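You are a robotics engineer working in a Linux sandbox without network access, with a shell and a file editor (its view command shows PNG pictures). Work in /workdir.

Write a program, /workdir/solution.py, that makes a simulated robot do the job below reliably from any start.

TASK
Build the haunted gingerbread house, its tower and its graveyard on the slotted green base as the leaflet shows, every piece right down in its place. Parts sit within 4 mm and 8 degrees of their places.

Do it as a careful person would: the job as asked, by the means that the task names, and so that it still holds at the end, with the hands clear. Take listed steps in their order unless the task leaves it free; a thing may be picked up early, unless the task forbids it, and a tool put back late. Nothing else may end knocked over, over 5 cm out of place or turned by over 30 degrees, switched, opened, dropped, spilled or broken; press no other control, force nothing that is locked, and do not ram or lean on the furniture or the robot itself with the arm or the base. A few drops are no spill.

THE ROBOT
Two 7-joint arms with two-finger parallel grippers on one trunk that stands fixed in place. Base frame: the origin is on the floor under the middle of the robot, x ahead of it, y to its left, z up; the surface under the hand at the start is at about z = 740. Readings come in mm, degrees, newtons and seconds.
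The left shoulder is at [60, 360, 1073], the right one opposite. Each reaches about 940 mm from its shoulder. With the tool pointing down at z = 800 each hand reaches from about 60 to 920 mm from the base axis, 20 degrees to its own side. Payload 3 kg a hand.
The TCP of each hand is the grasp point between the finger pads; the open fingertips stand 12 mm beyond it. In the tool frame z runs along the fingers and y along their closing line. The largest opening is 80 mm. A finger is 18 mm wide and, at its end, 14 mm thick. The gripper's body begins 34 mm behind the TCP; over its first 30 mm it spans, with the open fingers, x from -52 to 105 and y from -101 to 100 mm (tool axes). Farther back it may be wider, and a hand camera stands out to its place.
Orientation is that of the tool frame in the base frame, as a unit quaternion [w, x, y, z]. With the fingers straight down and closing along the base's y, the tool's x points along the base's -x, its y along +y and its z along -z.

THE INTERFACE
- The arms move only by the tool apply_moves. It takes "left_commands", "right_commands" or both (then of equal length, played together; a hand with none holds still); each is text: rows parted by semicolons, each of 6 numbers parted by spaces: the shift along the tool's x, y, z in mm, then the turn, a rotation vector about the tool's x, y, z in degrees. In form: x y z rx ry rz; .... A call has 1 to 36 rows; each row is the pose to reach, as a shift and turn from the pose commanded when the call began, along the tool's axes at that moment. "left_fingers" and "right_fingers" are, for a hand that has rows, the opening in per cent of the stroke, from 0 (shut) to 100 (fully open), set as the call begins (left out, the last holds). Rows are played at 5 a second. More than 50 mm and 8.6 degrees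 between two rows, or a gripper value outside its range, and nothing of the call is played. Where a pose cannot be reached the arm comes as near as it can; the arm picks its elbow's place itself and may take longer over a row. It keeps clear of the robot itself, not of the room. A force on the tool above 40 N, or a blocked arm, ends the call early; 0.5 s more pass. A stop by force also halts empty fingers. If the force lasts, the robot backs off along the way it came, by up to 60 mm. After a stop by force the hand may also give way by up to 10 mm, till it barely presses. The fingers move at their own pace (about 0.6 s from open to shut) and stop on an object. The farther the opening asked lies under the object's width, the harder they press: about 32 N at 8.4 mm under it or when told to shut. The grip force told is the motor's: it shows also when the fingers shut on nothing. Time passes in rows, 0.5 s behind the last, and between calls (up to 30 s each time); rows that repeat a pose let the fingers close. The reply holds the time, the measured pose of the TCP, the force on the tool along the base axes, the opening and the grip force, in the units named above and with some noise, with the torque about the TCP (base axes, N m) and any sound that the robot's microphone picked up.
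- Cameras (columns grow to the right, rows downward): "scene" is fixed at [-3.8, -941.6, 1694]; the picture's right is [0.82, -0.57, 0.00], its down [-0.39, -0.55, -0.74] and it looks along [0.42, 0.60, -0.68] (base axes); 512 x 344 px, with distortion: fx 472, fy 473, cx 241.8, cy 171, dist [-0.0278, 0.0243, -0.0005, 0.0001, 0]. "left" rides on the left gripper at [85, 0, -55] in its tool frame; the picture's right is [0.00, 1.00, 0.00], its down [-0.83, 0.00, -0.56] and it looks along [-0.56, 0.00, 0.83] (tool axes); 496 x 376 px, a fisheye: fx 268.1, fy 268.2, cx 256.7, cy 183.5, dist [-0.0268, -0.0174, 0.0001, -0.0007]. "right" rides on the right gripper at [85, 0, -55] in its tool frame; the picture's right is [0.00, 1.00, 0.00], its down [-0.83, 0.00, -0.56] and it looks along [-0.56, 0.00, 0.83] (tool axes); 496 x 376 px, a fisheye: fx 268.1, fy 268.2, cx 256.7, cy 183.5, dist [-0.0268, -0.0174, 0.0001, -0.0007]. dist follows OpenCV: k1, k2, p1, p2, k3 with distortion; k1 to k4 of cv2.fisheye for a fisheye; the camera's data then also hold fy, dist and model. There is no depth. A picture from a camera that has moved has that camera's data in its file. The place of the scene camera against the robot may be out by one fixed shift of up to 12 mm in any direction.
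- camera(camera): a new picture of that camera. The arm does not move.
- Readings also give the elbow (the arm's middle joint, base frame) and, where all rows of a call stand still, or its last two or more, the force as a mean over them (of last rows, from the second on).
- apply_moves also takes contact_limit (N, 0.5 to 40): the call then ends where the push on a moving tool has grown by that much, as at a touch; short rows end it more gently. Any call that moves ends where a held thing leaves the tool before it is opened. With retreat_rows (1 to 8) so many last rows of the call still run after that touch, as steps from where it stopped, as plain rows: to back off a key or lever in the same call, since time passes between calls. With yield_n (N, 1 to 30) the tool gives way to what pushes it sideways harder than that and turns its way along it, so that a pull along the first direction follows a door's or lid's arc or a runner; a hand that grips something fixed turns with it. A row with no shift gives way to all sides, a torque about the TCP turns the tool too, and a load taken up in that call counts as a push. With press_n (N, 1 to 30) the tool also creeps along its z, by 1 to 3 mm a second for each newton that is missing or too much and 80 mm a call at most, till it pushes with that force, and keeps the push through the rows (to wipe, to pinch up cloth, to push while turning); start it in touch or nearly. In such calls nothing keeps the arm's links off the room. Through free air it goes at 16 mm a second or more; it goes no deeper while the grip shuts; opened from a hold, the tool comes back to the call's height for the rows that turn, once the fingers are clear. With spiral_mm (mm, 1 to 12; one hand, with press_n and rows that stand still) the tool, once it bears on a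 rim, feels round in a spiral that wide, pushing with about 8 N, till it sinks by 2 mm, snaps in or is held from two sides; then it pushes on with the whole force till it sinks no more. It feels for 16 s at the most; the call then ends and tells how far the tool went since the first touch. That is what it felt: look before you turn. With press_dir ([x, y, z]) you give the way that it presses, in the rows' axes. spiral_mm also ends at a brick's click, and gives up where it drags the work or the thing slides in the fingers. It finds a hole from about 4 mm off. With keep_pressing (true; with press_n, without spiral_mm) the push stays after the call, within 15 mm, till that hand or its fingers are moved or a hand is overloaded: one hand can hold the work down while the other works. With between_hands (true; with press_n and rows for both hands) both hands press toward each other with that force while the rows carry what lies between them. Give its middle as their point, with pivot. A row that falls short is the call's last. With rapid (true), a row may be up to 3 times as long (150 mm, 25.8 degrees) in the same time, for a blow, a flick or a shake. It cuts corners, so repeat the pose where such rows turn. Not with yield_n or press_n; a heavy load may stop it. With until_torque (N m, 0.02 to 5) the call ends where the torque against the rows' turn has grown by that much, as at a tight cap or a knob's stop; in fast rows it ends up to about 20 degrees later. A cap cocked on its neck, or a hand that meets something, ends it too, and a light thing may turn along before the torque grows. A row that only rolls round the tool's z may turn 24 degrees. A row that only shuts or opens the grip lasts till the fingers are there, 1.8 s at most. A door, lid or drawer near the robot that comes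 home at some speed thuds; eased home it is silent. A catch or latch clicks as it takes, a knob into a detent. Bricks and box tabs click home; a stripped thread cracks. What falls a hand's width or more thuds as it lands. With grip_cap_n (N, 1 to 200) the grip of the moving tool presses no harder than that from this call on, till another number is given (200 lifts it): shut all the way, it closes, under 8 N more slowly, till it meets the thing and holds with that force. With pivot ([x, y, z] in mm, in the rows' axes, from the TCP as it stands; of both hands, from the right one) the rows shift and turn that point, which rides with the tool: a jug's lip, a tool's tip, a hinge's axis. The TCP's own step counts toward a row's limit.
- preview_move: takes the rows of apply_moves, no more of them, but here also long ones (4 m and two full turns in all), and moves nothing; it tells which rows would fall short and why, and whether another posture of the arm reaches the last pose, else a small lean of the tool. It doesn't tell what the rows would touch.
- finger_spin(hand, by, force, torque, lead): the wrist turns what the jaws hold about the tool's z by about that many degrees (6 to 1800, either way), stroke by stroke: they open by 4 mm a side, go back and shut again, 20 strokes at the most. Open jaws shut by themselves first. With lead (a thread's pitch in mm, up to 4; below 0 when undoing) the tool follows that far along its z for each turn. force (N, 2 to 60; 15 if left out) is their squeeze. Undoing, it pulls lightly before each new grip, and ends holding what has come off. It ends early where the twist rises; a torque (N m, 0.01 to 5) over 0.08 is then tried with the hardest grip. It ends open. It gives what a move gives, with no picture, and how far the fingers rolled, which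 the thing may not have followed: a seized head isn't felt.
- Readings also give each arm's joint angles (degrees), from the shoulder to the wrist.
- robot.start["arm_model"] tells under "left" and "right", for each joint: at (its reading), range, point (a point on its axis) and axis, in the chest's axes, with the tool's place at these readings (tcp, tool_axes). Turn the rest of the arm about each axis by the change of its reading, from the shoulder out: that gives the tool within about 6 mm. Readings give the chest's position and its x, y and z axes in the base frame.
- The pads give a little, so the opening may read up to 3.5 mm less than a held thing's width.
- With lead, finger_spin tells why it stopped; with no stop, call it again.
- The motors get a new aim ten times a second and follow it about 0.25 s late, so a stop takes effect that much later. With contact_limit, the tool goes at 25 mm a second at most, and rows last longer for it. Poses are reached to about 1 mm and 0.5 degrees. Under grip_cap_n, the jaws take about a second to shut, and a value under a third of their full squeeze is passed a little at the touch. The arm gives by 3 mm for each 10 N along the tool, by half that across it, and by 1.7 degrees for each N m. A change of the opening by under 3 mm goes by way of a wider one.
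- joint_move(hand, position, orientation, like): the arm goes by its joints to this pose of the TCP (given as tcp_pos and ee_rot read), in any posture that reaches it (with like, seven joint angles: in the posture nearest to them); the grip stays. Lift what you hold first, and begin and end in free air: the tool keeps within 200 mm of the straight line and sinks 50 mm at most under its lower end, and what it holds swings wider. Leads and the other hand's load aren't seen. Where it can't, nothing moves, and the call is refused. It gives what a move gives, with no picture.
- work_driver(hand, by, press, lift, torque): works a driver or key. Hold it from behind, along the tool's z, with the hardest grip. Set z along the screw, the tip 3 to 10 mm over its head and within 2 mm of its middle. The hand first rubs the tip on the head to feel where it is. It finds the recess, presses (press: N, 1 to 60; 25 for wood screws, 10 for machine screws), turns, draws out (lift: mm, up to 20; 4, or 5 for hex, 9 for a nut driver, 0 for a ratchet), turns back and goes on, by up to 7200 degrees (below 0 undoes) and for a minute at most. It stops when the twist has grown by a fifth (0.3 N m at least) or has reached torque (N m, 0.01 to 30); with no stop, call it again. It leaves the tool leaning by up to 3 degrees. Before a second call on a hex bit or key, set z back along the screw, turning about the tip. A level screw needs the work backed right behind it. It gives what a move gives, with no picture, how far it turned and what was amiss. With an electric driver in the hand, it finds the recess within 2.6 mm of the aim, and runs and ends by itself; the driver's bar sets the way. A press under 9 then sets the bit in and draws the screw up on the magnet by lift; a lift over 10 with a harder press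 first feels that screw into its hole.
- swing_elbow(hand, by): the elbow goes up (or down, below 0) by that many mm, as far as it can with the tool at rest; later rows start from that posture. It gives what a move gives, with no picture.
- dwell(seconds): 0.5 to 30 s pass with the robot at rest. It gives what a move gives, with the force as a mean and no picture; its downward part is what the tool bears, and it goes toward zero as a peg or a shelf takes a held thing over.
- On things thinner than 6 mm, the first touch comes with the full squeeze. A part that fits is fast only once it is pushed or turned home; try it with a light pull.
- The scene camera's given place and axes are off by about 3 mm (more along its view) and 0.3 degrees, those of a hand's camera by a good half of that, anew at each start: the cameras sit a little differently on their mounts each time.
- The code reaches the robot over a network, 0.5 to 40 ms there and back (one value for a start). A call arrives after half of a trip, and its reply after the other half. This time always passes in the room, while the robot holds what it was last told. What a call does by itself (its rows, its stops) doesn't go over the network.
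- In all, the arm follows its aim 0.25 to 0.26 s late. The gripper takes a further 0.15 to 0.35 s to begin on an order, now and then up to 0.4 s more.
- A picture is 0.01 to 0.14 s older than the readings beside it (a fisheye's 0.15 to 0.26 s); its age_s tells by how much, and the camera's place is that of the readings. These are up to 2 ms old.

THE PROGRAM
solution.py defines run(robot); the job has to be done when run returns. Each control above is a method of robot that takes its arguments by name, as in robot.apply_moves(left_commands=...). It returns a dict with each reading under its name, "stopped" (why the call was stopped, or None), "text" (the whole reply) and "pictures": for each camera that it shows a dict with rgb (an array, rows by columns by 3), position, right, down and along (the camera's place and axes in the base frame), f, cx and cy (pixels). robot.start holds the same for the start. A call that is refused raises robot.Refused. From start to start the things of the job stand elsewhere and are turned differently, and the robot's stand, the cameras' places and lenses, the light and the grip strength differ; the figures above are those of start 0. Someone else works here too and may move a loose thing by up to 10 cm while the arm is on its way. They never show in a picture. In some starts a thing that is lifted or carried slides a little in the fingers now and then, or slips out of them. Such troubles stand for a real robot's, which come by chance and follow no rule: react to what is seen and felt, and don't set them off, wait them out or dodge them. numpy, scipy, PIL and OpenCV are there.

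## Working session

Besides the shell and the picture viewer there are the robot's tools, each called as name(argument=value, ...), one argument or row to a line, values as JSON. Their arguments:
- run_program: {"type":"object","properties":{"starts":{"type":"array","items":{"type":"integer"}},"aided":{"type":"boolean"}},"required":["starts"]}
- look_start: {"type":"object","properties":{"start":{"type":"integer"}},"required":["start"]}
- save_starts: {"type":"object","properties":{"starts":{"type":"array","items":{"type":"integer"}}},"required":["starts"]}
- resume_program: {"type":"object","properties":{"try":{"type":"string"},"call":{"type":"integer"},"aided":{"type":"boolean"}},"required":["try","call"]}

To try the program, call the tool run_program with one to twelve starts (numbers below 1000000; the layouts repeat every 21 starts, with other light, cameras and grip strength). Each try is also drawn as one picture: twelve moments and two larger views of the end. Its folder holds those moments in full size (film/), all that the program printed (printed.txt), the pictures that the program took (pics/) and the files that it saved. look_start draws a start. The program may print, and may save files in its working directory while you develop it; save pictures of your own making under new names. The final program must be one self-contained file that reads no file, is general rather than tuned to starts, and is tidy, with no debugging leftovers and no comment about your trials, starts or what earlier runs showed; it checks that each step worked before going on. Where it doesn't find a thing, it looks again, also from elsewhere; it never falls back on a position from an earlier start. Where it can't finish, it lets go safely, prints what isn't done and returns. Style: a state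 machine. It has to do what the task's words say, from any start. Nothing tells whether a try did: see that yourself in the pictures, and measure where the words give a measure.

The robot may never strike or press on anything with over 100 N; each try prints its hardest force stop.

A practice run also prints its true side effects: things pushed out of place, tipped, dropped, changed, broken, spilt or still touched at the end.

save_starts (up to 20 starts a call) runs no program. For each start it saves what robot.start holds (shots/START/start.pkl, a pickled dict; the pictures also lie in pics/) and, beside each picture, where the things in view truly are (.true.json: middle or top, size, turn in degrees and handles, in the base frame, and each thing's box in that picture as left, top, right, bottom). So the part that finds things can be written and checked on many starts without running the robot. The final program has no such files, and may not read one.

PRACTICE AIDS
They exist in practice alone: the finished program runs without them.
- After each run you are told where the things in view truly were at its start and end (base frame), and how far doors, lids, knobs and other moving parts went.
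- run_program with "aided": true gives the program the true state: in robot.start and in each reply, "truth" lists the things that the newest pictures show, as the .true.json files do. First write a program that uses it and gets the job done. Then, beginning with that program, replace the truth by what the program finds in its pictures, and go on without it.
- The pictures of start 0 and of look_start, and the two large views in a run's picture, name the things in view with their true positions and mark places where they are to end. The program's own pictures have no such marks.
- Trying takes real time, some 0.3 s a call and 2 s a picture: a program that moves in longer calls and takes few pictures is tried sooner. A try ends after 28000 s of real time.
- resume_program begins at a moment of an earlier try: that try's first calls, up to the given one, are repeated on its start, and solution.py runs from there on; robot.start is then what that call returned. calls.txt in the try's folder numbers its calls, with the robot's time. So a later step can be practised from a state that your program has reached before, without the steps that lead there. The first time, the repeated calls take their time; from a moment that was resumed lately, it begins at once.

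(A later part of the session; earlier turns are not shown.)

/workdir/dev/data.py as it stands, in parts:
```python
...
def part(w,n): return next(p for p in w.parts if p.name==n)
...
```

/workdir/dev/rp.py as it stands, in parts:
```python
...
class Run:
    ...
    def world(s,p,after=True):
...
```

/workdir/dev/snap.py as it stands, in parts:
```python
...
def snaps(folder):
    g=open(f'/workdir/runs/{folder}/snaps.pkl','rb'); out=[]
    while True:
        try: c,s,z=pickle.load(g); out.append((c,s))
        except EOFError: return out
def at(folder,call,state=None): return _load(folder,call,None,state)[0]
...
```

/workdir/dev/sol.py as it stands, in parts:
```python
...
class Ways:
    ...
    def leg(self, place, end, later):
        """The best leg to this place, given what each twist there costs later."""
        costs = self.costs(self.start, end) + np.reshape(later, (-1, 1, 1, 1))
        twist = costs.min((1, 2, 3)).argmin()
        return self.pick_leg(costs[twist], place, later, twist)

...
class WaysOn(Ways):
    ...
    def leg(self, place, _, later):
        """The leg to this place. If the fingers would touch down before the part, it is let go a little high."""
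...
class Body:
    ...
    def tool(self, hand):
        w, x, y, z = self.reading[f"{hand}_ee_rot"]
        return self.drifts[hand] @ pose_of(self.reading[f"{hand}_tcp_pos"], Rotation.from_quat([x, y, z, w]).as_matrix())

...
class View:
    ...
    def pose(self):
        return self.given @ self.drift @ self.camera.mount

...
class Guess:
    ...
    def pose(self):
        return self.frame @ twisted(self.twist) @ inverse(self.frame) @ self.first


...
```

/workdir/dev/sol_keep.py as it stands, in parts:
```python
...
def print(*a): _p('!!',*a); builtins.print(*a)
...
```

```bash
cd /workdir; cat dev/src/70_search.py
```

```text
# ----------------------------------------------------------------------------------------------
# Finding things in the pictures
# ----------------------------------------------------------------------------------------------

MAP_STEP = 4.0
MAP = np.stack(np.meshgrid(np.arange(250, 1200, MAP_STEP), np.arange(-800, 700, MAP_STEP), [0], indexing="ij"), -1)[:, :, 0]
MARKED = 0.1
# The worths of a sighting that is a hint, that is clear, that is likely true, and that needs no bettering.
HINT, CLEAR, LIKELY, SURE = 0.28, 0.35, 0.45, 0.75
# Steps (x, y and a turn) over the table, to the next poses on the level, and to the next poses at any tilt.
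SWEEP = np.array(list(product(range(-2, 3), range(-2, 3), [0], [0], [0])), float)
TIPPING = np.array(list(product((0, -1, 1), repeat=5)), float)
SLIDING = TIPPING[~TIPPING[:, 2:4].any(1)]
# Tilts to all sides, and steps from one fit to where a better one may be.
ROCKING = np.pad(np.vstack([[0, 0], circle(1, 36)]), ((0, 0), (2, 1)))
HOPS = np.vstack([np.diag([5, 5, 14, 14, 12]), -np.diag([5, 5, 14, 14, 12]), np.outer([90, 180, 270], (0, 0, 0, 0, 1))])


@cache
def telling_spots(shape, count):
    """Spots of equal area, spread over the shape's telling faces."""
    spots = shape.spots
    if shape.radius > 100:
        spots = spots[(spots["colour"] != PALE) & (spots["normal"] @ (0, -0.3, 1) > 0.5)]
    total = np.cumsum(spots["area"])
    spots = spots[np.searchsorted(total, (np.arange(count) + 0.5) / count * total[-1])]
    spots["area"] = total[-1] / count
    return spots


def moved(poses, pivot, steps):
    """Each pose after each step, the turn being about the pivot in its own frame."""
    pivots = carry(poses, pivot[None])[:, None, 0]
    result = np.tile(np.eye(4), (len(poses), len(steps), 1, 1))
    result[..., :3, :3] = Rotation.from_rotvec(steps[:, 2:], degrees=True).as_matrix() @ poses[:, None, :3, :3]
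    result[..., :3, 3] = pivots + steps[:, :3] * (1, 1, 0) - result[..., :3, :3] @ pivot
    return result


@cache
def tumbles(kind):
    """Turns that spread evenly over all the ways in which a part of this kind may lie."""
    rolls = [0] if kind.sides == ROUND else range(0, 360 // kind.sides, 30)
    return np.array([turn(z=heading) @ turn(x=tilt) @ turn(z=roll)
                     for heading, tilt, roll in product(range(0, 360, 30), range(0, 181, 30), rolls) if tilt % 180 or not roll])


def read_marks(views, kind, pose, others):
    """The turn about the part's own axis that best lays its marks where the views show them, how much
    of them then shows, and what share that is of those in sight."""
    if kind.marks is None:
        return np.eye(4), 0.0, 0.0
    angles = np.arange(-180 / kind.faces, 180 / kind.faces, 1.5) if kind.faces < kind.sides else np.zeros(1)
    shown, seen = mark_shares(views, kind, pose @ np.array([turn(z=angle) for angle in angles]), others)
    best = np.argmax(shown - 1e-4 * np.abs(angles))
    share = shown[best] / (seen[best] + 0.5)
    return turn(z=angles[best]), shown[best] * (share > MARKED), share


def is_flipped(views, kind, pose, others):
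    """Whether the views show a part the other way up than at this pose."""
    if kind.flip is None:
        return False
    as_it_is, flipped = (judge(views, kind.shape, each, others).edges + read_marks(views, kind, each, others)[2]
                         for each in (pose, pose @ kind.flip))
    return flipped > as_it_is + 0.1


class Lie(Enum):
    SEATED = auto()
    LOOSE = auto()
    PROPPED = auto()


@dataclass
class Sighting:
    """A pose, how the part lies there, and what the views say of it: their verdict, how well the part's
    colours fill it, and what read_marks tells."""
    pose: np.ndarray
    lie: Lie
    verdict: Verdict
    fill: float
    spin: np.ndarray = None
    faced: float = 0.0
    marked: float = 0.0

    @property
    def worth(self):
        worth = self.verdict.edges + 0.4 * (self.fill - self.verdict.around) + 0.5 * self.marked
        worth += 0.08 * (self.lie is Lie.SEATED and self.pose[2, 2] > 0.998) - 0.07 * (self.lie is Lie.PROPPED)
        return worth * self.verdict.seen / (self.verdict.seen + 50)


class Search:
    """The search for one thing: first for patches of its colours that nothing known explains, then
    for the poses that cover most of such a patch, which are then fitted and judged by their edges."""

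    def __init__(self, views, world, thing):
        self.views, self.world, self.thing, self.shape = views, world, thing, thing.shape
        self.others = world.seen(thing)
        self.spots = telling_spots(self.shape, 200 if self.shape.radius > 100 else 70)
        self.pivot = self.spots["at"].mean(0)
        self.size = np.sqrt(np.mean(dot(self.spots["at"] - self.pivot, self.spots["at"] - self.pivot)))
        explained = [other for other in self.others if other is not world.bench and not (other is world.base and thing.kind)]
        screens = screens_of(explained)
        if thing.kind and not thing.seated:
            screens += [(PATH, world.base.pose), (BRINK, world.bench.pose)]
        self.fields = [view.field * view.bare(screens) for view in views]
        self.clues = [{colour: (self.chance(view, colour) - 0.35) * field for colour in np.unique(self.spots["colour"])}
                      for view, field in zip(views, self.fields)]

    def chance(self, view, colour):
        """How likely each pixel is to show this colour of the thing; a panel's windows, door and icing count as biscuit."""
        if colour in (PALE, STONE):
            chances = view.chances(colour) * np.maximum(view.relief, 1 - view.bare(screens_of([self.world.bench])))
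            return chances * self.off_rims(view) if colour == STONE and self.thing.fallen else chances
        if colour == BISCUIT and self.thing.kind.sides == 2:
            decked = np.max([view.chances(each) for each in (BISCUIT, YELLOW, PURPLE)], axis=0)
            return cv2.morphologyEx(decked, cv2.MORPH_CLOSE, np.ones((7, 7)))
        return view.chances(colour)

    def off_rims(self, view):
        """A picture that is one except along the rims of the mat and the racks, where mixed colours look pale."""
        clear = np.ones(view.rgb.shape[:2], np.float32)
        for solid in BENCH.solids:
            corners = carry(self.world.bench.pose, solid.edges["at"][np.abs(solid.edges["along"][:, 2]) < 0.5])
            ways = 5 * solid.edges["along"][np.abs(solid.edges["along"][:, 2]) < 0.5] @ self.world.bench.pose[:3, :3].T
            lines = view.pixels(np.stack([corners - ways, corners + ways], 1))[dot(unit(corners - view.eye), view.pose[:3, 2]) > 0.5]
            cv2.polylines(clear, list(np.rint(lines).astype(np.int32)), False, 0.3, 4)
        return clear

    def resting(self, poses):
        """The poses at the height at which the thing would rest."""
        if self.thing.kind:
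            return self.world.laid_down(self.shape, poses)
        poses[..., 2, 3] = self.thing.level
        return poses

    def seeds(self, count, near=()):
        """The middles of the likeliest patches on a map of the table; those near these poses are likelier."""
        points = MAP.copy()
        if self.thing.kind:
            points[..., 2] = self.world.floor(points) + 0.9 * self.size
        else:
            points[..., 2] = self.thing.level + self.pivot[2]
        colours = [colour for colour in self.clues[0] if (self.spots["colour"] == colour).mean() > 0.15]
        sums = np.zeros((1 + len(colours), *MAP.shape[:2]), np.float32)
        for view, field, clues in zip(self.views, self.fields, self.clues):
            pixels, pictures = view.pixels(points), [field] + [np.abs(clues[colour] + 0.35 * field) for colour in colours]
            sums += view.scale(points) * np.array([sample(picture, pixels) for picture in pictures])
        shares = [cv2.GaussianBlur((total / (sums[0] + 0.5)) ** 1.5, (0, 0), 0.4 * self.size / MAP_STEP) for total in sums[1:]]
        share = np.prod(shares, axis=0) ** (1 / len(shares))
        if self.thing.kind:
            ways = np.rint(circle(1.5 * self.shape.radius / MAP_STEP, 16)[:8]).astype(int)
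            share -= 0.8 * np.max([np.minimum(np.roll(share, way, (0, 1)), np.roll(share, -way, (0, 1))) for way in ways], axis=0)
            share *= self.world.is_open_table(points)
        for pose in near:
            share *= 1 + np.exp(-(np.linalg.norm(points - pose[:3, 3], axis=-1) / 150) ** 2)
        found = []
        while len(found) < count and share.max() > 0.05:
            cell = np.unravel_index(share.argmax(), share.shape)
            found.append(points[cell])
            share[np.linalg.norm(points - points[cell], axis=-1) < 1.5 * self.size] = 0
        return found

    def cover(self, poses, chosen):
        """For each pose, the clues that the thing would cover in the chosen views, and its area there."""
        at, normals = carry(poses, self.spots["at"]), self.spots["normal"] @ np.swapaxes(poses[..., :3, :3], -1, -2)
        total, area = np.zeros((2, *poses.shape[:-2]))
        for number in chosen:
            view, sight = self.views[number], self.views[number].eye - at
            pixels = view.pixels(at)
            sizes = np.maximum(0, np.einsum("...i,...i", sight, normals)) * np.einsum("...i,...i", sight, sight) ** -1.5
            for colour, clue in self.clues[number].items():
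                which = self.spots["colour"] == colour
                total += dot(sample(clue, pixels[..., which, :]), sizes[..., which])
            area += dot(sample(self.fields[number], pixels), sizes)
        return total, area

    def best_views(self, place, count=5):
        """The numbers of the views that show most of what is at this place."""
        points = place + self.size * np.vstack([np.zeros(3), np.eye(3), -np.eye(3)[:2]])
        worths = np.array([sample(field, view.pixels(points)).mean() * view.scale(place)
                           for view, field in zip(self.views, self.fields)])
        return [number for number in np.argsort(-worths)[:count] if worths[number] > 0.15]

    def stands(self):
        """The ways in which the thing may stand or lie, by its tilt. The bench and the leaflet face the robot."""
        kind = self.thing.kind
        if kind:
            spans = [(tilt, 0, 360 if tilt % 180 else 360 / kind.sides) for tilt in kind.rests]
        else:
            spans = [(0, 0, 360) if self.thing is self.world.base else (0, -130, -49)]
        return [np.array([turn(z=heading) @ turn(x=tilt) for heading in np.arange(*span, 20)]) for tilt, *span in spans]

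    def rough_poses(self, seed, stands, chosen, resting, nudges):
        """The resting poses near the seed that cover most, each unlike the others."""
        poses, steps, step = shift(*seed) @ stands @ shift(*-self.pivot), SWEEP, 0.45 * self.size
        rounds = ((6, 1), (4, 0.5), (3, 0.25), (3, 0.12)) if nudges is SLIDING else ((16, 1), (10, 0.5), (8, 0.4), (6, 0.25), (6, 0.12))
        for keep, share in rounds:
            trials = resting(moved(poses, self.pivot, steps * (step, step, 20, 20, 20) * share))
            totals = self.cover(trials, chosen)[0]
            ranked, poses, steps = trials[np.arange(len(trials)), totals.argmax(1)][np.argsort(-totals.max(1))], [], nudges
            for pose in ranked:
                if len(poses) < keep and all(apart(pose, other)[1] > 35 for other in poses):
                    poses.append(pose)
            poses = np.array(poses)
        return poses

    def props(self, seed):
        """Ways to lay poses down at any tilt: on the table, mat, racks and base, and also on the parts near the seed."""
        points = np.concatenate([self.shape.corners, self.shape.skin[::len(self.shape.skin) // 90]])
        near = [other for other in self.others if other.kind
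                and np.linalg.norm((other.middle - seed)[:2]) < 0.6 * (other.shape.radius + self.shape.radius)]
        return [partial(laid_on, Terrain([self.world.bench, self.world.base] + props).heights, points)
                for props in [[]] + [near] * bool(near)]

    def settled(self, pose, resting):
        """The pose after the part has tipped as far as it would."""
        for tilt in (6, 6, 3, 3, 1.5, 1.5, 0.7, 0.3):
            trials = resting(moved(pose[None], self.pivot, tilt * ROCKING)[0])
            pose = trials[carry(trials, self.pivot[None])[:, 0, 2].argmin()]
        return pose

    def sighting(self, pose, lie, chosen):
        """The pose fitted to the chosen views, and what they say of it."""
        views, kind = [self.views[number] for number in chosen], self.thing.kind
        turning = 0.001 if kind and kind.sides == ROUND else 1
        if not kind:
            guess, reaches = level_guess(self.thing, pose), (16, 10, 6, 3, 2)
        elif lie is Lie.SEATED:
            guess, reaches = Guess(self.thing, pose, pose, (0.8, 0.8, 0.3, 1, 0.5, 30 * turning / kind.shape.radius)), (3, 2, 1.5)
        elif lie is Lie.PROPPED:
            guess, reaches = level_guess(self.thing, pose, 8, 4, 10, 20), (6, 5, 3.5, 2.5, 2)
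        else:
            upright = kind.peg and abs(pose[2, 2]) > 0.998
            up, tilt = (0.4, 0.3) if upright or self.thing.fallen else (2, 4)
            guess, reaches = level_guess(self.thing, pose, 8, up, tilt, 20 * (turning if upright else 1)), (5, 3.5, 2.5, 2)
        fit(views, [guess], self.others, reaches)
        pose = guess.pose
        if kind and is_flipped(views, kind, pose, self.others):
            pose, lie = pose @ kind.flip, Lie.LOOSE if lie is Lie.SEATED else lie
        total, area = self.cover(pose, chosen)
        found = Sighting(pose, lie, judge(views, self.shape, pose, self.others), total / (0.65 * area + 1e-12))
        if kind:
            found.spin, found.faced, found.marked = read_marks(views, kind, pose, self.others)
        if kind and lie is not Lie.SEATED:
            sunk = max(0, self.resting(pose)[2, 3] - pose[2, 3])
            found.pose, found.verdict.edges = shift(z=min(sunk, 2)) @ pose, found.verdict.edges - 0.05 * max(0, sunk - 2)
            found.verdict.edges *= self.world.is_open_table(carry(pose, self.pivot))
        return found

    def sightings(self, seed):
        kind, chosen = self.thing.kind, self.best_views(seed, 5 if self.thing.kind else 8)
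        if not chosen:
            return []
        trials = [(pose, Lie.LOOSE) for stands in self.stands()
                  for pose in self.rough_poses(seed, stands, chosen, self.resting, SLIDING)]
        if kind:
            sockets = [pose for pose in map(self.world.goal, self.world.sockets(self.thing))
                       if np.linalg.norm((pose[:3, 3] - seed)[:2]) < 25]
            trials += [(pose, Lie.SEATED) for socket in sockets for pose in kind.seatings(socket)]
        if self.thing.fallen:
            trials += [(pose, Lie.PROPPED) for resting in self.props(seed)
                       for pose in self.rough_poses(seed, tumbles(kind), chosen[:3], resting, TIPPING)]
        return [self.sighting(pose, lie, chosen) for pose, lie in trials]

    def near(self, poses, seated):
        """The best of the sightings that begin at these poses."""
        lies = [Lie.SEATED] if seated else [Lie.LOOSE] + [Lie.PROPPED] * self.thing.fallen
        return max((self.sighting(pose, lie, range(len(self.views))) for pose, lie in product(poses, lies)),
                   key=lambda found: found.worth)

    def polished(self, found):
        """The best sighting that hops from this one lead to, with the part at rest if the views allow."""
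        middle, flip = carry(found.pose, self.pivot), self.thing.kind.flip
        chosen, props = self.best_views(middle), self.props(middle)
        for _ in range(4):
            hops = HOPS if found.lie is Lie.PROPPED else HOPS[~HOPS[:, 2:4].any(1)]
            trials = [(pose, found.lie) for pose in moved(found.pose[None], self.pivot, hops)[0]]
            if flip is not None:
                trials.append((self.resting(found.pose @ flip), Lie.LOOSE))
            if self.thing.fallen:
                trials += [(self.settled(found.pose, resting), Lie.LOOSE) for resting in props]
                trials.append((found.pose, Lie.PROPPED))
            best = max((self.sighting(pose, lie, chosen) for pose, lie in trials), key=lambda each: each.worth)
            if best.worth < found.worth + 0.01:
                break
            found = best
        return found

    def best(self, seeds, poses=()):
        """The best sighting near the seeds or at these poses."""
        found = [each for seed in seeds for each in self.sightings(seed)]
        found += [self.sighting(pose, Lie.LOOSE, self.best_views(carry(pose, self.pivot))) for pose in poses]
        found.sort(key=lambda each: -each.worth)
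        if self.thing.kind and found and (self.thing.fallen or found[0].worth < SURE):
            found += [self.polished(each) for each in found[:3] if each.lie is not Lie.SEATED]
        return max(found, key=lambda each: each.worth, default=None)
```

```bash
cd /workdir; cat dev/src/80_eyes.py
```

```text
# ----------------------------------------------------------------------------------------------
# Looking
# ----------------------------------------------------------------------------------------------

# The right hand's stops for a survey, in the bench's frame (x, y, z, heading); the left's are their mirror images.
SURVEY_STOPS = ((90, -130, 255, -10), (420, -110, 255, 15), (300, 20, 255, 0), (130, 0, 200, 80), (-40, 0, 180, -50))
# Poses of a camera that looks at the origin from one unit away.
OUTLOOKS = np.array([turn(z=heading) @ turn(x=-90 - rise) @ shift(z=-1) @ turn(z=roll)
                     for heading, rise, roll in product(range(0, 360, 20), (22, 38, 55, 75), (180, 135, 225, 90, 270))])
SEARCH_ORDER = ("roof", "spire", "wide drum", "slim drum", "chimney", "pumpkin", "window gable", "door gable",
                "side wall", "tree", "fence", "gravestone", "ghost")
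UNSEEN_Z = BASE_Z + 60
NUDGES = np.array([shift(x, y) for x, y in product((0, -14, 14), repeat=2)])


class Eyes:
    """Takes pictures with the hands' cameras and keeps the world in step with them."""

    def __init__(self, body):
        self.body, self.world = body, body.world
        self.cameras, self.calibrated = {hand: Camera() for hand in HANDS}, False

    def grippers(self, *hands):
        return [(gripper_shape(round(self.body.gap(hand))), self.body.tool(hand)) for hand in hands]

    def look(self, *hands):
        """New views, one from each of these hands, brought into line with the base and the bench."""
        body = self.body
        body.rest()
        pictures = [body.robot.camera(camera=hand)["pictures"][hand] for hand in hands]
        body.drifts.update({hand: np.eye(4) for hand in hands})
        body.place_loads()
        views = [View(picture, self.cameras[hand], self.grippers(*HANDS)) for hand, picture in zip(hands, pictures)]
        if self.calibrated:
            self.align(views, [self.world.base, self.world.bench], (4.5, 3, 2, 1.5))
        return views

    def align(self, views, grounds, reaches, across=0.6, heading=0.15):
        """Fits new views and these grounds to each other, and notes the drifts of the hands that took them."""
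        guesses = [level_guess(ground, ground.pose, across, heading=heading) for ground in grounds]
        fit(views, guesses, self.world.seen(), reaches, drifting=True)
        for guess in guesses:
            self.world.put_ground(guess.thing, guess.pose)
        for hand, view in product(HANDS, views):
            if view.camera is self.cameras[hand]:
                self.body.drifts[hand] = view.given @ view.drift @ inverse(view.given)
        for view in views:
            view.grippers = self.grippers(*HANDS)
        self.body.place_loads()

    def lens(self, hand):
        return self.body.tool(hand) @ LENS

    def outlook(self, hand, spots, distances, others, taken):
        """The cost and the posture of this hand's best view of these spots (places and normals) past the
        other things. It is to look along none of the lines of sight already taken, and to stay above where a
        part that has not been found may stand."""
        body, arm, (at, normals) = self.body, self.body.arms[hand], spots
        lenses = np.tile(OUTLOOKS, (len(distances), 1, 1, 1))
        lenses[..., :3, 3] = at.mean(0) + lenses[..., :3, 3] * np.reshape(distances, (-1, 1, 1))
        lenses = lenses.reshape(-1, 4, 4)
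        tools = lenses @ inverse(LENS)
        joints, costs = arm.solve(tools)
        costs += (angle_between(tools[:, :3, 2], -UP) / 60) ** 2 + np.linalg.norm(lenses[:, :3, 3] - at.mean(0), axis=1) / 90
        costs += np.linalg.norm((joints - body.joints(hand)) * JOINT_WEIGHTS, axis=1) / 120
        costs += sum(5 * (lenses[:, :3, 2] @ sight).clip(-1 if body.loads[OTHER[hand]] else 0, 1) ** 2 for sight in taken)
        balls = body.balls(OTHER[hand]) if body.loads[OTHER[hand]] else body.arms[OTHER[hand]].trunk
        screens = screens_of(others) + (self.grippers(OTHER[hand]) if body.loads[OTHER[hand]] else [])
        live = np.nonzero(np.isfinite(costs))[0]
        terrain = body.terrain(UNSEEN_Z if any(part.pose is None for part in self.world.parts) else TABLE_Z)
        live = live[body.room_along(hand, joints[live], terrain, balls, (STROKE, 40)) > 14]
        eyes, which = np.unique(lenses[live, :3, 3].round(), axis=0, return_inverse=True)
        shown = np.array([dot(unit(eye - at), normals).clip(0, 0.6) @ in_sight(eye, at, screens) for eye in eyes])
        if not shown.any():
            return np.inf, None
        costs = costs[live] + 6 * (1 - shown[which.ravel()] / shown.max())
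        return costs.min(), joints[live[costs.argmin()]]

    def move_to_see(self, hands, thing, taken=(), distances=(170, 240, 330), spots=None):
        """Brings the best placed of these hands to where its camera sees the thing, or these spots of it,
        well. Returns that hand, or None."""
        spots = telling_spots(thing.shape, 40) if spots is None else spots
        spots = carry(thing.pose, spots["at"]), spots["normal"] @ thing.pose[:3, :3].T
        outlooks = {hand: self.outlook(hand, spots, distances, self.world.seen(thing), taken) for hand in hands}
        hand = min(hands, key=lambda hand: outlooks[hand][0])
        if outlooks[hand][1] is None:
            return None
        try:
            self.body.travel(hand, outlooks[hand][1], STROKE if self.body.gap(hand) < STROKE - 5 else None)
        except Setback as setback:
            print(f"looking: {setback}")
            return None
        return hand

    def look_closely(self, thing, views=(), **options):
        """A close view of the thing, if one can be had, from a side that these views do not show it from."""
        taken = [unit(thing.middle - view.eye) for view in views]
        hand = self.move_to_see(HANDS, thing, taken, **options)
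        return self.look(hand) if hand else []

    def find_ground(self, thing, views, seeds=1):
        """Searches the views for the base, the bench or the leaflet, all over and around where it was. Returns
        whether it was found."""
        search = Search(views, self.world, thing)
        found = search.best(search.seeds(seeds), [] if thing.pose is None else NUDGES @ thing.pose)
        if found is None or found.worth < CLEAR:
            return False
        if thing.pose is None or thing is self.world.leaflet:
            thing.pose = found.pose
        else:
            self.world.put_ground(thing, found.pose)
        return True

    def shows(self, ground, views):
        verdict = judge(views, ground.shape, ground.pose, self.world.seen(ground))
        return verdict.edges > 0.55 or verdict.seen < 150

    def follow_ground(self, ground, views):
        """Fits new views to the base or the bench alone, searching for it if it has moved. Returns whether they show it."""
        self.align(views, [ground], (2, 1.5))
        if not self.shows(ground, views) and self.find_ground(ground, views):
            self.align(views, [ground], (4.5, 3, 2, 1.5), 3, 1)
        return self.shows(ground, views)

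    def calibrate(self, views):
        """Fits the base, the bench, the cameras' mounts and the views' drifts together."""
        world = self.world
        guesses = [level_guess(ground, ground.pose) for ground in (world.base, world.bench)]
        fit(views, guesses, world.seen(), (6, 4, 3, 2, 1.5), True, list(self.cameras.values()))
        for guess in guesses:
            world.put_ground(guess.thing, guess.pose)
        self.calibrated = True

    def first_sight(self):
        """Finds the base and the bench roughly, from where the hands are or else from above the table."""
        world, body = self.world, self.body
        views = self.look(*HANDS)
        for ahead, aside in ((0, 0), (150, 100), (150, -150)):
            if all(thing.pose is not None or self.find_ground(thing, views) for thing in (world.base, world.bench)):
                return
            for hand, arm in body.arms.items():
                above = shift(430 + ahead, (1 + aside / 360) * arm.shoulder[1] / 1.5, 1120) @ DOWN
                body.travel(hand, arm.solve(above[None])[0][0])
                views += self.look(hand)
        raise Setback("the base or its mat is not to be seen")

    def survey_views(self, aside):
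        """Views of the whole bench, from stops that are moved aside by so much."""
        views = []
        for hand, side in zip(HANDS, (-1, 1)):
            stops = [shift(side * (x + aside), y - abs(aside), z) @ turn(z=90 + side * heading) for x, y, z, heading in SURVEY_STOPS]
            postures, strains = self.body.arms[hand].solve(self.world.bench.pose @ np.array(stops) @ DOWN)
            for joints in postures[np.isfinite(strains)]:
                self.body.travel(hand, joints, STROKE if self.body.gap(hand) < STROKE - 5 else None)
                views += self.look(hand)
            self.body.park(hand)
        return views

    def take(self, part, found):
        """Notes a sighting. The heading that marks gave before stays, unless this sighting shows them as well."""
        part.pose, part.seated, part.doubt = found.pose, found.lie is Lie.SEATED, int(found.lie is not Lie.SEATED)
        if found.faced >= min(part.faced, WELL_FACED):
            part.pose, part.faced = found.pose @ found.spin, found.faced

    def confirm(self, part, views, at_least=0):
        """Fits the part to the views near where it was. Returns whether they show it there, or else less of its
        outline than they would have to at least (pixels) for that to be told."""
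        found = Search(views, self.world, part).near(part.kind.seatings(part.pose) if part.seated else [part.pose], part.seated)
        if found.worth > LIKELY:
            self.take(part, found)
        return found.worth > LIKELY or found.verdict.seen < at_least

    def search(self, part, views, seeds=None, least=LIKELY):
        """Searches the views for the part, all over or near the seeds, and where it was. Returns whether it was found."""
        last = [] if part.pose is None else [part.pose]
        part.pose, part.seated, part.faced = None, False, 0.0
        search = Search(views, self.world, part)
        seeds = search.seeds(5 if part.name == "ghost" or part.fallen else 3, last) if seeds is None else seeds
        found = search.best(seeds, last)
        if found is not None and found.worth > least:
            self.take(part, found)
        return part.pose is not None

    def make_sure(self, part, views):
        """Takes close views of a part that a search has found, until they agree with the search."""
        close = []
        for _ in range(4):
            before = part.pose
            close += self.look_closely(part, close)
            if not self.search(part, views + close, None if part.name == "ghost" else [part.middle]):
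                if not self.search(part, views + close):
                    return
            same = np.linalg.norm(carry(before, part.shape.middle) - part.middle) < 6
            if same and angle_between(before[:3, 2], part.pose[:3, 2]) < 12:
                break
        self.find_face(part, close)

    def find_face(self, part, views):
        """Looks at a part that has one face from where that face may be, until it is seen well."""
        views = list(views)
        for _ in range(4):
            if part.kind.faces > 1 or part.faced > WELL_FACED:
                return
            close = self.look_closely(part, views[-1:] * (not part.faced), spots=part.kind.marks)
            views, part.faced = views + close, 0.0
            if not close or not self.confirm(part, views):
                return

    def survey(self, aside):
        """Looks the whole bench over and finds the parts that are not in their places yet."""
        world = self.world
        if world.bench.pose is None or world.base.pose is None:
            self.first_sight()
        views = self.survey_views(aside)
        if not (self.find_ground(world.base, views) and self.find_ground(world.bench, views)):
            raise Setback("the base or its mat is not to be seen")
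        self.calibrate(views)
        self.find_ground(world.leaflet, views, 3)
        spare = sorted(world.spare_parts(), key=lambda part: SEARCH_ORDER.index(part.name))
        for part in spare:
            racks = [socket for socket in world.sockets(part) if socket.on == "bench" and socket.kind == part.name]
            if part.pose is None and part.kind.sides == 2 and racks:
                part.pose, part.seated = world.goal(racks[0]), True
        doubted = [part for part in spare if part.pose is None
                   or not (self.confirm(part, views) or (part.seated and self.confirm(part, self.look_closely(part))))]
        for part in doubted:
            part.pose = None
        found = [part for part in doubted if self.search(part, views)]
        hinted = [part for part in doubted if part.pose is None and self.search(part, views, least=HINT)]
        for part in hinted + found:
            self.make_sure(part, views)
        for part in doubted:
            part.fallen |= part.pose is None

    def find_again(self, part):
        """Looks for a part around where it was last known to be. Returns whether it was found."""
        views = []
        for _ in range(2):
            views += self.look_closely(part, views, distances=(300,))
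        last = part.pose
        for ground in (self.world.bench, self.world.base):
            if not self.shows(ground, views):
                self.follow_ground(ground, views)
        if views and self.search(part, views):
            self.make_sure(part, views)
        return part.pose is not None and part.pose is not last

    def measure_load(self, hand, views):
        """Fits the part in this hand to the views. Returns whether they show it there."""
        part, in_tool = self.body.loads[hand]
        tool, others, best = self.body.tool(hand), self.world.seen(part), (0, None)
        frame, cocking = tool @ shift(z=PAD_Z), 0.25 if self.body.gap(hand) < 10 else 1.2
        for reach, x, z, swing in [(2, 0, 0, 0), *product([4], (0, -5, 5), (0, 5), (0, -12, 12))]:
            first = frame @ shift(x, 0, z) @ turn(y=swing) @ inverse(frame) @ tool @ in_tool
            loose = 1 if x or z or swing else 0.4
            guess = Guess(part, first, frame, (3 * loose, 0.6, 3 * loose, cocking, 8 * loose, cocking))
            fit(views, [guess], others, np.linspace(reach, 1.5, 4))
            edges = judge(views, part.shape, guess.pose, others).edges - 0.1 * (loose - 0.4)
            best = max(best, (edges, guess.pose), key=lambda found: found[0])
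            if best[0] > 0.75:
                break
        if best[0] < CLEAR:
            return False
        part.pose = best[1] @ part.kind.flip if is_flipped(views, part.kind, best[1], others) else best[1]
        spin, faced, _ = read_marks(views, part.kind, part.pose, others)
        if part.kind.faces > 1 and faced > min(part.faced, WELL_FACED):
            part.pose, part.faced = part.pose @ spin, faced
        self.body.loads[hand] = part, inverse(tool) @ part.pose
        return True

    def measure_seat(self, part, goal, views, distance=3.0, lean=4.0):
        """Fits a part that should be seated at the goal, from further sides if these views do not show it
        sitting right. Returns whether it does sit right, or None if it is not to be seen there."""
        views = list(views)
        for more in (True, True, False):
            search = Search(views, self.world, part)
            found = search.near(part.kind.seatings(goal), True)
            raised = search.near([shift(z=rise) @ goal for rise in (5, PEG)], True)
            found = raised if raised.worth > found.worth + 0.1 else found
            right = np.linalg.norm(carry(found.pose, part.shape.middle) - carry(goal, part.shape.middle)) < distance
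            right &= angle_between(found.pose[:3, 2], UP) < lean
            close = [] if (right and found.worth > 0.6) or not more else self.look_closely(part, views[-2:])
            if not close:
                break
            views += close
        if found.worth < LIKELY:
            return None
        self.take(part, found)
        return right
```

```bash
cd /workdir; sed -n 398,416p runs/032_start250/calls.txt | cut -c1-260; ls runs/032_start250/pics | tail -30 | head -30; ls runs/032_start250/film; cat dev/rp.py; cat dev/snap.py
```

```text
398 748.6 s apply_moves
399 750.0 s apply_moves
400 755.3 s apply_moves
401 757.1 s apply_moves
402 758.0 s apply_moves
403 759.0 s dwell
404 759.0 s camera
405 760.3 s apply_moves
406 762.0 s apply_moves
407 762.8 s apply_moves
408 764.4 s apply_moves
409 765.7 s apply_moves
410 767.2 s apply_moves
411 768.0 s apply_moves
412 769.0 s dwell
413 770.1 s apply_moves
414 772.1 s apply_moves
415 774.5 s apply_moves
416 775.5 s dwell
579_left.json
579_left.png
583_right.json
583_right.png
586_right.json
586_right.png
589_right.json
589_right.png
592_right.json
592_right.png
595_right.json
595_right.png
600_left.json
600_left.png
603_left.json
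603_left.png
606_left.json
606_left.png
609_left.json
609_left.png
613_right.json
613_right.png
617_right.json
617_right.png
620_right.json
620_right.png
623_right.json
623_right.png
626_right.json
626_right.png
00_0s.png
01_40s.png
02_86s.png
03_135s.png
04_192s.png
05_285s.png
06_362s.png
07_505s.png
08_705s.png
09_930s.png
10_1055s.png
11_1198s.png
from data import *
class Run:
    def __init__(s,n):
        s.d=sorted(glob.glob(f'/workdir/runs/*_start{n}' if isinstance(n,int) else f'/workdir/runs/{n}'))[-1]
        s.L,s.V=pickle.load(open(s.d+'/log.pkl','rb'))
        s.files=[f for f in sorted(glob.glob(s.d+'/pics/*.png'),key=lambda f:int(f.split('/')[-1].split('_')[0])) if '/000_' not in f]
        s.cams={h:Camera() for h in HANDS}
        for l in s.L:
            if l[5]:
                for h in HANDS: s.cams[h].mount,s.cams[h].tints=l[5][h][:2]
                break
    def view(s,p):
        "p counts from 1, as in the printed log"
        h,g,poses,mount,loads=s.V[p-1][:5]; t=s.cams[h].tints.copy()
        v=View(pic(s.files[p-1]),s.cams[h],[(gripper_shape(round(a)),T) for a,T in g]); v.hand=h; v.n=p; v.loads=loads; v.tools=dict(zip(HANDS,[T for a,T in g]))
        if len(s.V[p-1])>5: v.drift=s.V[p-1][5]
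        if t.any(): s.cams[h].tints=t
        return v
    def world(s,p,after=True):
        "the world after the state that took picture p, or as it was when p was taken"
        w=World(); l=next(l for l in s.L if l[2]>=p) if after else [l for l in s.L if l[2]<p][-1]
        T=[w.base,w.bench,w.leaflet]+w.parts
        for t,x in zip(T,l[3]): t.pose,t.seated,t.faced,t.doubt=x
        if not after:
            for t,x in zip(T,s.V[p-1][2]): t.pose=x
            for h,(i,it) in s.V[p-1][4].items(): w.parts[i].pose=s.V[p-1][1][HANDS.index(h)][1]@it
        for pl,i in zip(w.places,l[4]): pl.part=None if i is None else w.parts[i]
        return w
    def show(s,ps,name=None,k=1,cols=3,m=1.5,after=True,n=330):
        ims=[]
        for p in ps:
            v=s.view(p); w=s.world(p,after)
            if name:
                c=[q for q in w.seen() if q.name==name]; t=min(c,key=lambda q:min(np.linalg.norm(q.middle-T[:3,3]) for T in v.tools.values()))
                cc=v.pixels(t.middle); r=t.shape.radius*v.scale(t.middle)*m
                ims.append(text(cv2.resize(overlay(v,w.seen(),n/2/r,(cc[0]-r,cc[1]-r,cc[0]+r,cc[1]+r)),(n,n)),f'{p} {v.hand}'))
            else: ims.append(text(overlay(v,w.seen(),k),f'{p} {v.hand}'))
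        grid(ims,cols)
if __name__=='__main__':
    a=sys.argv; R=Run(int(a[1]) if a[1].isdigit() else a[1]); ps=list(map(int,a[2].split(',')))
    R.show(ps,a[3].replace('_',' ') if len(a)>3 and a[3]!='-' else None,cols=min(len(ps),4 if len(a)>3 and a[3]!='-' else 3),after=len(a)<5)
import sys,os; os.chdir('/tmp'); sys.path.insert(0,'/workdir/dev')
from data import *
import data
exec(open('/workdir/dev/hooks.py').read().split('import io, zlib')[1].join(['import io,zlib\n_Robot=type(None)\n','']))
def snaps(folder):
    g=open(f'/workdir/runs/{folder}/snaps.pkl','rb'); out=[]
    while True:
        try: c,s,z=pickle.load(g); out.append((c,s))
        except EOFError: return out
def at(folder,call,state=None): return _load(folder,call,None,state)[0]
class Aim: pass
```

```bash
cd /workdir; grep -n "wide drum" runs/032_start250/dbg.txt | cut -c1-200 | head -20; ls runs/032_start250/pics | grep -E "^4(0|1|2)" ; cd dev; export OMP_NUM_THREADS=1; python rp.py 032_start250 80,81,82
```

```text
18:    search wide drum p11 True ([772.0, -456.8, 760.7], 91, False) e0.67 n421 w0.89 faced 13.5
25:    search wide drum p14 True ([772.7, -454.7, 760.7], 91, False) e0.62 n709 w0.94 faced 31.9
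112:    confirm wide drum p54 True [0.4, -0.8, 2.3, -1.3, -2.1, 1.5] e0.59 n417 w0.85 faced 18.0
192:[744s c397 p79 cpu1.1] plan wide drum right cost 3.3 w40 lean 48 -> base wide drum step 5
193:    confirm wide drum p80 True [-0.6, 1.7, -2.5, 2.7, 2.3, -0.9] e0.80 n365 w1.25 faced 36.5
202:    search wide drum p82 False None e0.11 n350 w-0.20 
218:    search wide drum p92 False None e0.11 n599 w0.09 
219:    search wide drum p92 False None e0.11 n599 w0.09 
235:    search wide drum p101 False None e0.20 n370 w0.07 
236:    search wide drum p101 False None e0.20 n370 w0.07 
253:    search wide drum p111 False None e0.09 n576 w-0.03 
254:    search wide drum p111 False None e0.09 n576 w-0.03 
271:    search wide drum p121 False None e0.12 n642 w0.06 
272:    search wide drum p121 False None e0.12 n642 w0.06 
289:    search wide drum p130 False None e0.16 n409 w0.10 
290:    search wide drum p130 False None e0.16 n409 w0.10 
294:!! not done: step 5, wide drum
400_right.json
400_right.png
410_left.json
410_left.png
411_right.json
411_right.png
417_right.json
417_right.png
429_right.json
429_right.png
```

View /workdir/dev/a.png

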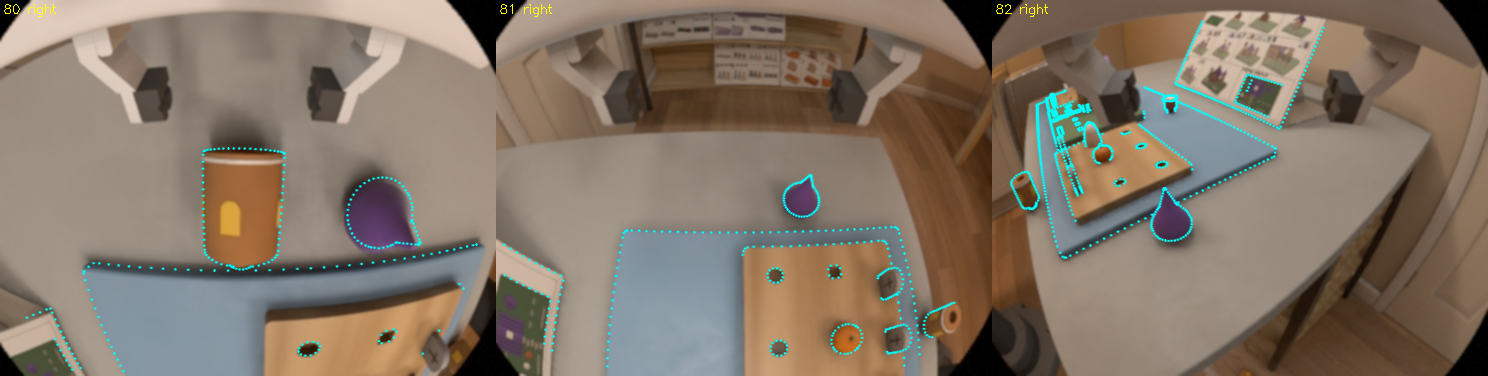

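```bash
cd /workdir/dev; export OMP_NUM_THREADS=1; cat hooks.py | head -120; sed -n 190,202p ../runs/032_start250/dbg.txt | cut -c1-250
```

```text
import time, pickle, resource, builtins, traceback
_T0=time.time(); _LOG=[]; _B=[None]; _LAST=[None]; _F=open('dbg.txt','w')
def _p(*a): builtins.print(*a,file=_F,flush=True)
def print(*a): _p('!!',*a); builtins.print(*a)
def _r(a,n=1): return np.round(np.asarray(a,float),n).tolist()
def _tw(a,b):
    d=inverse(a)@b; return _r(np.r_[d[:3,3],rotation_vector(d[:3,:3])])
def _wrap(cls,name,after):
    f=getattr(cls,name)
    def g(self,*a,**k):
        r=f(self,*a,**k); after(self,r,*a,**k); return r
    setattr(cls,name,g)
def _state(name):
    f=getattr(Builder,name)
    def g(self):
        c=time.process_time(); _B[0]=self
        try:
            r=f(self); _snap(self,r)
            if _STOP and _STOP(self,name,r): return State.DONE
            return r
        finally:
            l=self.leg
            _p(f"[{self.body.reading['clock']:.0f}s c{_N[0]} p{_N[1]} cpu{time.process_time()-c:.1f}] {name}"+(f" {l.part.name} {l.hand} cost {l.cost:.1f} w{l.width:.0f} lean {angle_between((l.part.pose@l.grasp)[:3,2],-UP):.0f} -> {l.place.on} {l.place.kind} step {l.place.step}" if l and name=='plan' and l.part.pose is not None else ''))
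            w=self.world
            _LOG.append((name,_N[0],_N[1],[(t.pose,t.seated,t.faced,t.doubt) for t in [w.base,w.bench,w.leaflet]+w.parts],[w.parts.index(p.part) if p.part else None for p in w.places],{h:(c.mount,c.tints) for h,c in self.eyes.cameras.items()} if name=='survey' else None))
            pickle.dump((_LOG,_V),open('log.pkl','wb'))
    setattr(Builder,name,g)
for _n in State:
    if _n is not State.DONE: _state(_n.name.lower())
_N=[0,0]; _V=[]; _RESUME=None; _STOP=None
class _Robot:
    def __init__(s,r): s.r=r; s.start=r.start; s.Refused=r.Refused
    def __getattr__(s,n):
        def g(**k):
            _N[0]+=1; _N[1]+=n=='camera'
            r=getattr(s.r,n)(**k)
            if n=='apply_moves' and (r['stopped'] or 'press_n' in k):
                h='left' if 'left_commands' in k else 'right'
                _p('      stop:',str(r['stopped'])[:70],'F',r[h+'_contact_force'],'spiral' if 'spiral_mm' in k else 'press' if 'press_n' in k else '',[v for q,v in r.items() if 'first touch' in q])
            if n=='apply_moves': _LAST[0]=k,r['text']
            snd=[(q,v) for q,v in r.items() if 'sound' in q or 'heard' in q]
            if snd: _p('      sound',snd)
            return r
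        return g
def _look(self,r,*hands):
    b=self.body; w=self.world
    for h,v in zip(hands,r): _V.append((h,[(b.gap(x),b.tool(x)) for x in HANDS],[t.pose for t in [w.base,w.bench,w.leaflet]+w.parts],self.cameras[h].mount,{x:(w.parts.index(l[0]),l[1]) for x,l in b.loads.items() if l},v.drift))
_wrap(Eyes,'look',_look)
_judge=judge; _last=[None,True]
def judge(views,shape,pose,others):
    v=_judge(views,shape,pose,others)
    if _last[0] is None or _last[1] or v.edges>_last[0].edges: _last[0]=v
    return v
_found=[None]
_wrap(Search,'near',lambda s,r,*a:_found.__setitem__(0,r) if _found[0] is None or r.worth>_found[0].worth else None)
_wrap(Search,'best',lambda s,r,*a:_found.__setitem__(0,r))
def _moved(cls,name,get):
    f=getattr(cls,name)
    def g(self,*a,**k):
        _found[0]=None; _last[:]=None,name!='measure_load'
        t=get(self,*a); p=None if t.pose is None else t.pose.copy(); r=f(self,*a,**k); q=t.pose; v=_found[0].verdict if _found[0] else _last[0]
        _p(f"    {name} {t.name} p{_N[1]}",r,_tw(p,q) if p is not None and q is not None and name!='search' else None if q is None else (_r(q[:3,3]),round(angle_between(q[:3,2],UP)),t.seated),f"e{v.edges:.2f} n{v.seen:.0f}" if v else '',f"w{_found[0].worth:.2f}" if _found[0] else '', f'faced {t.faced:.1f}' if t.faced else '')
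        return r
    setattr(cls,name,g)
for _n in ('follow_ground','confirm','search','measure_seat','find_ground'): _moved(Eyes,_n,lambda s,t,*a:t)
_moved(Eyes,'measure_load',lambda s,h,*a:s.body.loads[h][0])
def _short(self,r,hand,poses,*a,**k):
    if r=='the arm fell short': _p('      SHORT',_LAST[0][0],'\n',_LAST[0][1])
_wrap(Body,'play',_short)
_lg=Builder.let_go
def _let_go(self,o,*a):
    h=self.leg.hand
    if self.leg.place.part is None and self.leg.place.pose is not None: _p('    release',_tw(self.goal(),self.leg.part.pose),'F',self.body.reading[h+'_contact_force'],'gap',self.body.gap(h),'lean %.0f'%angle_between(self.body.tool(h)[:3,2],-UP))
    _lg(self,o,*a)
Builder.let_go=_let_go
def run(robot):
    try:
        if _RESUME:
            b,st,n=_load(_RESUME[0],_RESUME[1],_Robot(robot),*_RESUME[2:]); _N[0]=n[0]; b.body.reading=robot.start
            def first(): del b.survey; return State[st]
            b.survey=first; b.run()
        else: Builder(_Robot(robot)).run()
    except Exception: _p(traceback.format_exc()); raise
    w=_B[0].world
    _p('final',[(p.name,_r(p.middle,0)) for p in w.parts if p.pose is not None])
    print('sim %.0f s, real %.0f s, cpu %.0f s, mem %.0f MB'%(_B[0].body.reading['clock'],time.time()-_T0,time.process_time(),resource.getrusage(0).ru_maxrss/1000))
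import io, zlib
_FIXED={**{('k',n):k for n,k in KINDS.items()},**{('s',n):k.shape for n,k in KINDS.items()},('b',0):BASE,('b',1):BENCH,('b',2):LEAFLET}
_IDS={id(v):k for k,v in _FIXED.items()}
class _Pk(pickle.Pickler):
    def persistent_id(s,o): return 'robot' if isinstance(o,_Robot) else _IDS.get(id(o))
def _snap(b,state):
    r=b.body.reading; b.body.reading={k:v for k,v in r.items() if k not in('pictures','arm_model')}
    f=io.BytesIO()
    class P(_Pk):
        def reducer_override(s,o):
            if type(o).__name__ in _CLASSES and type(o) is globals()[type(o).__name__]: return (_new,(type(o).__name__,),o.__dict__)
            return NotImplemented
        def persistent_id(s,o): return 'new' if o is _new else _Pk.persistent_id(s,o)
    P(f).dump((b,state.name,list(_N))); b.body.reading=r
    with open('snaps.pkl','ab') as g: pickle.dump((_N[0],state.name,zlib.compress(f.getvalue())),g)
_CLASSES=('Builder','World','Body','Eyes','Camera','Arm','Thing','Place',"Leg","Aim")
def _new(n): return object.__new__(globals()[n])
def _load(folder,call,robot=None,state=None):
    g=open(f'/workdir/runs/{folder}/snaps.pkl','rb')
    while True:
        c,s,z=pickle.load(g)
        if c==call and state in (None,s): break
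    class U(pickle.Unpickler):
        def persistent_load(s,k): return robot if k=='robot' else _new if k=='new' else _FIXED[tuple(k)]
    return U(io.BytesIO(zlib.decompress(z))).load()
    measure_seat roof p79 True [0.0, -0.3, -0.2, -0.3, -0.3, -0.1] e0.88 n1166 w1.23 
[744s c397 p79 cpu0.4] check
[744s c397 p79 cpu1.1] plan wide drum right cost 3.3 w40 lean 48 -> base wide drum step 5
    confirm wide drum p80 True [-0.6, 1.7, -2.5, 2.7, 2.3, -0.9] e0.80 n365 w1.25 faced 36.5
[764s c408 p80 cpu0.7] pick
[766s c409 p80 cpu0.0] lift
      sound [('heard', 'thud')]
      stop: stopped in row 2 (right hand): the held thing left the tool; the comma F [0.3, -0.8, 0.3]  []
      sound [('heard', 'thud')]
[768s c411 p80 cpu0.2] carry
!! carry: the right arm was stopped on its way: stopped in row 2 (right hand): the held thing left the tool; the commanded pose is now the measured one
[770s c413 p80 cpu0.0] recover
    search wide drum p82 False None e0.11 n350 w-0.20 
```

```bash
cd /workdir/dev; export OMP_NUM_THREADS=1; cat > q2.py <<'E'
from snap import *
np.set_printoptions(precision=2,suppress=True)
S=[s for s in snaps('032_start250') if 395<=s[0]<=415]
print(S)
for c,s in S:
    b=at('032_start250',c,s)
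    r=b.body.reading
    print(c,s,np.array(r['right_tcp_pos']),b.body.tool('right')[:3,2],r['right_finger_gap'],r['right_gripper_force'],np.array(r['right_contact_force']),np.array(r['right_torque']))
    if b.leg: print('   part',b.leg.part.middle,b.leg.part.pose[:3,2],'grasp',b.leg.grasp[:3,3],b.leg.grasp[:3,2])
print(b.world.bench.pose)
E
python q2.py
```

```text
[(397, 'PLAN'), (397, 'PICK'), (408, 'LIFT'), (409, 'CARRY'), (413, 'FIND')]
397 PLAN [727.1 -26.1 932.8] [ 0.01  0.16 -0.99] 31.9 0.1 [0.  0.1 1.1] [-0.01  0.02  0.  ]
   part [729.53 -15.97 857.41] [0. 0. 1.] grasp [-1.3   0.59 72.58] [ 0.16 -0.01 -0.99]
397 PICK [727.1 -26.1 932.8] [ 0.01  0.16 -0.99] 31.9 0.1 [0.  0.1 1.1] [-0.01  0.02  0.  ]
   part [ 771.43 -478.19  760.59] [-0.04 -1.   -0.04] grasp [ 0.73 -2.73 48.83] [-0.18  0.68 -0.71]
408 LIFT [ 768.5 -504.3  764.2] [ 0.09  0.7  -0.71] 38.3 44.5 [-0.7 -0.5  0.9] [-0.01  0.   -0.03]
   part [ 771.17 -475.63  760.07] [-0.07 -1.    0.01] grasp [ 0.73 -2.73 48.83] [-0.18  0.68 -0.71]
409 CARRY [ 768.9 -502.1  804. ] [ 0.09  0.7  -0.71] 38.3 44.5 [ 0.6  0.3 -0.7] [0.01 0.01 0.03]
   part [ 771.9  -473.48  799.86] [-0.07 -1.    0.01] grasp [ 0.73 -2.73 48.83] [-0.18  0.68 -0.71]
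413 FIND [ 766.2 -503.3  923.1] [ 0.09  0.7  -0.71] 12.1 0.0 [-0.3 -0.3  0.7] [-0.01  0.    0.  ]
   part [ 768.98 -474.63  760.13] [-0.07 -1.    0.01] grasp [ 0.83 -3.09 49.36] [-0.18  0.68 -0.71]
[[ -0.     1.     0.   731.35]
 [ -1.    -0.     0.   -42.23]
 [  0.    -0.     1.   764.49]
 [  0.     0.     0.     1.  ]]
```

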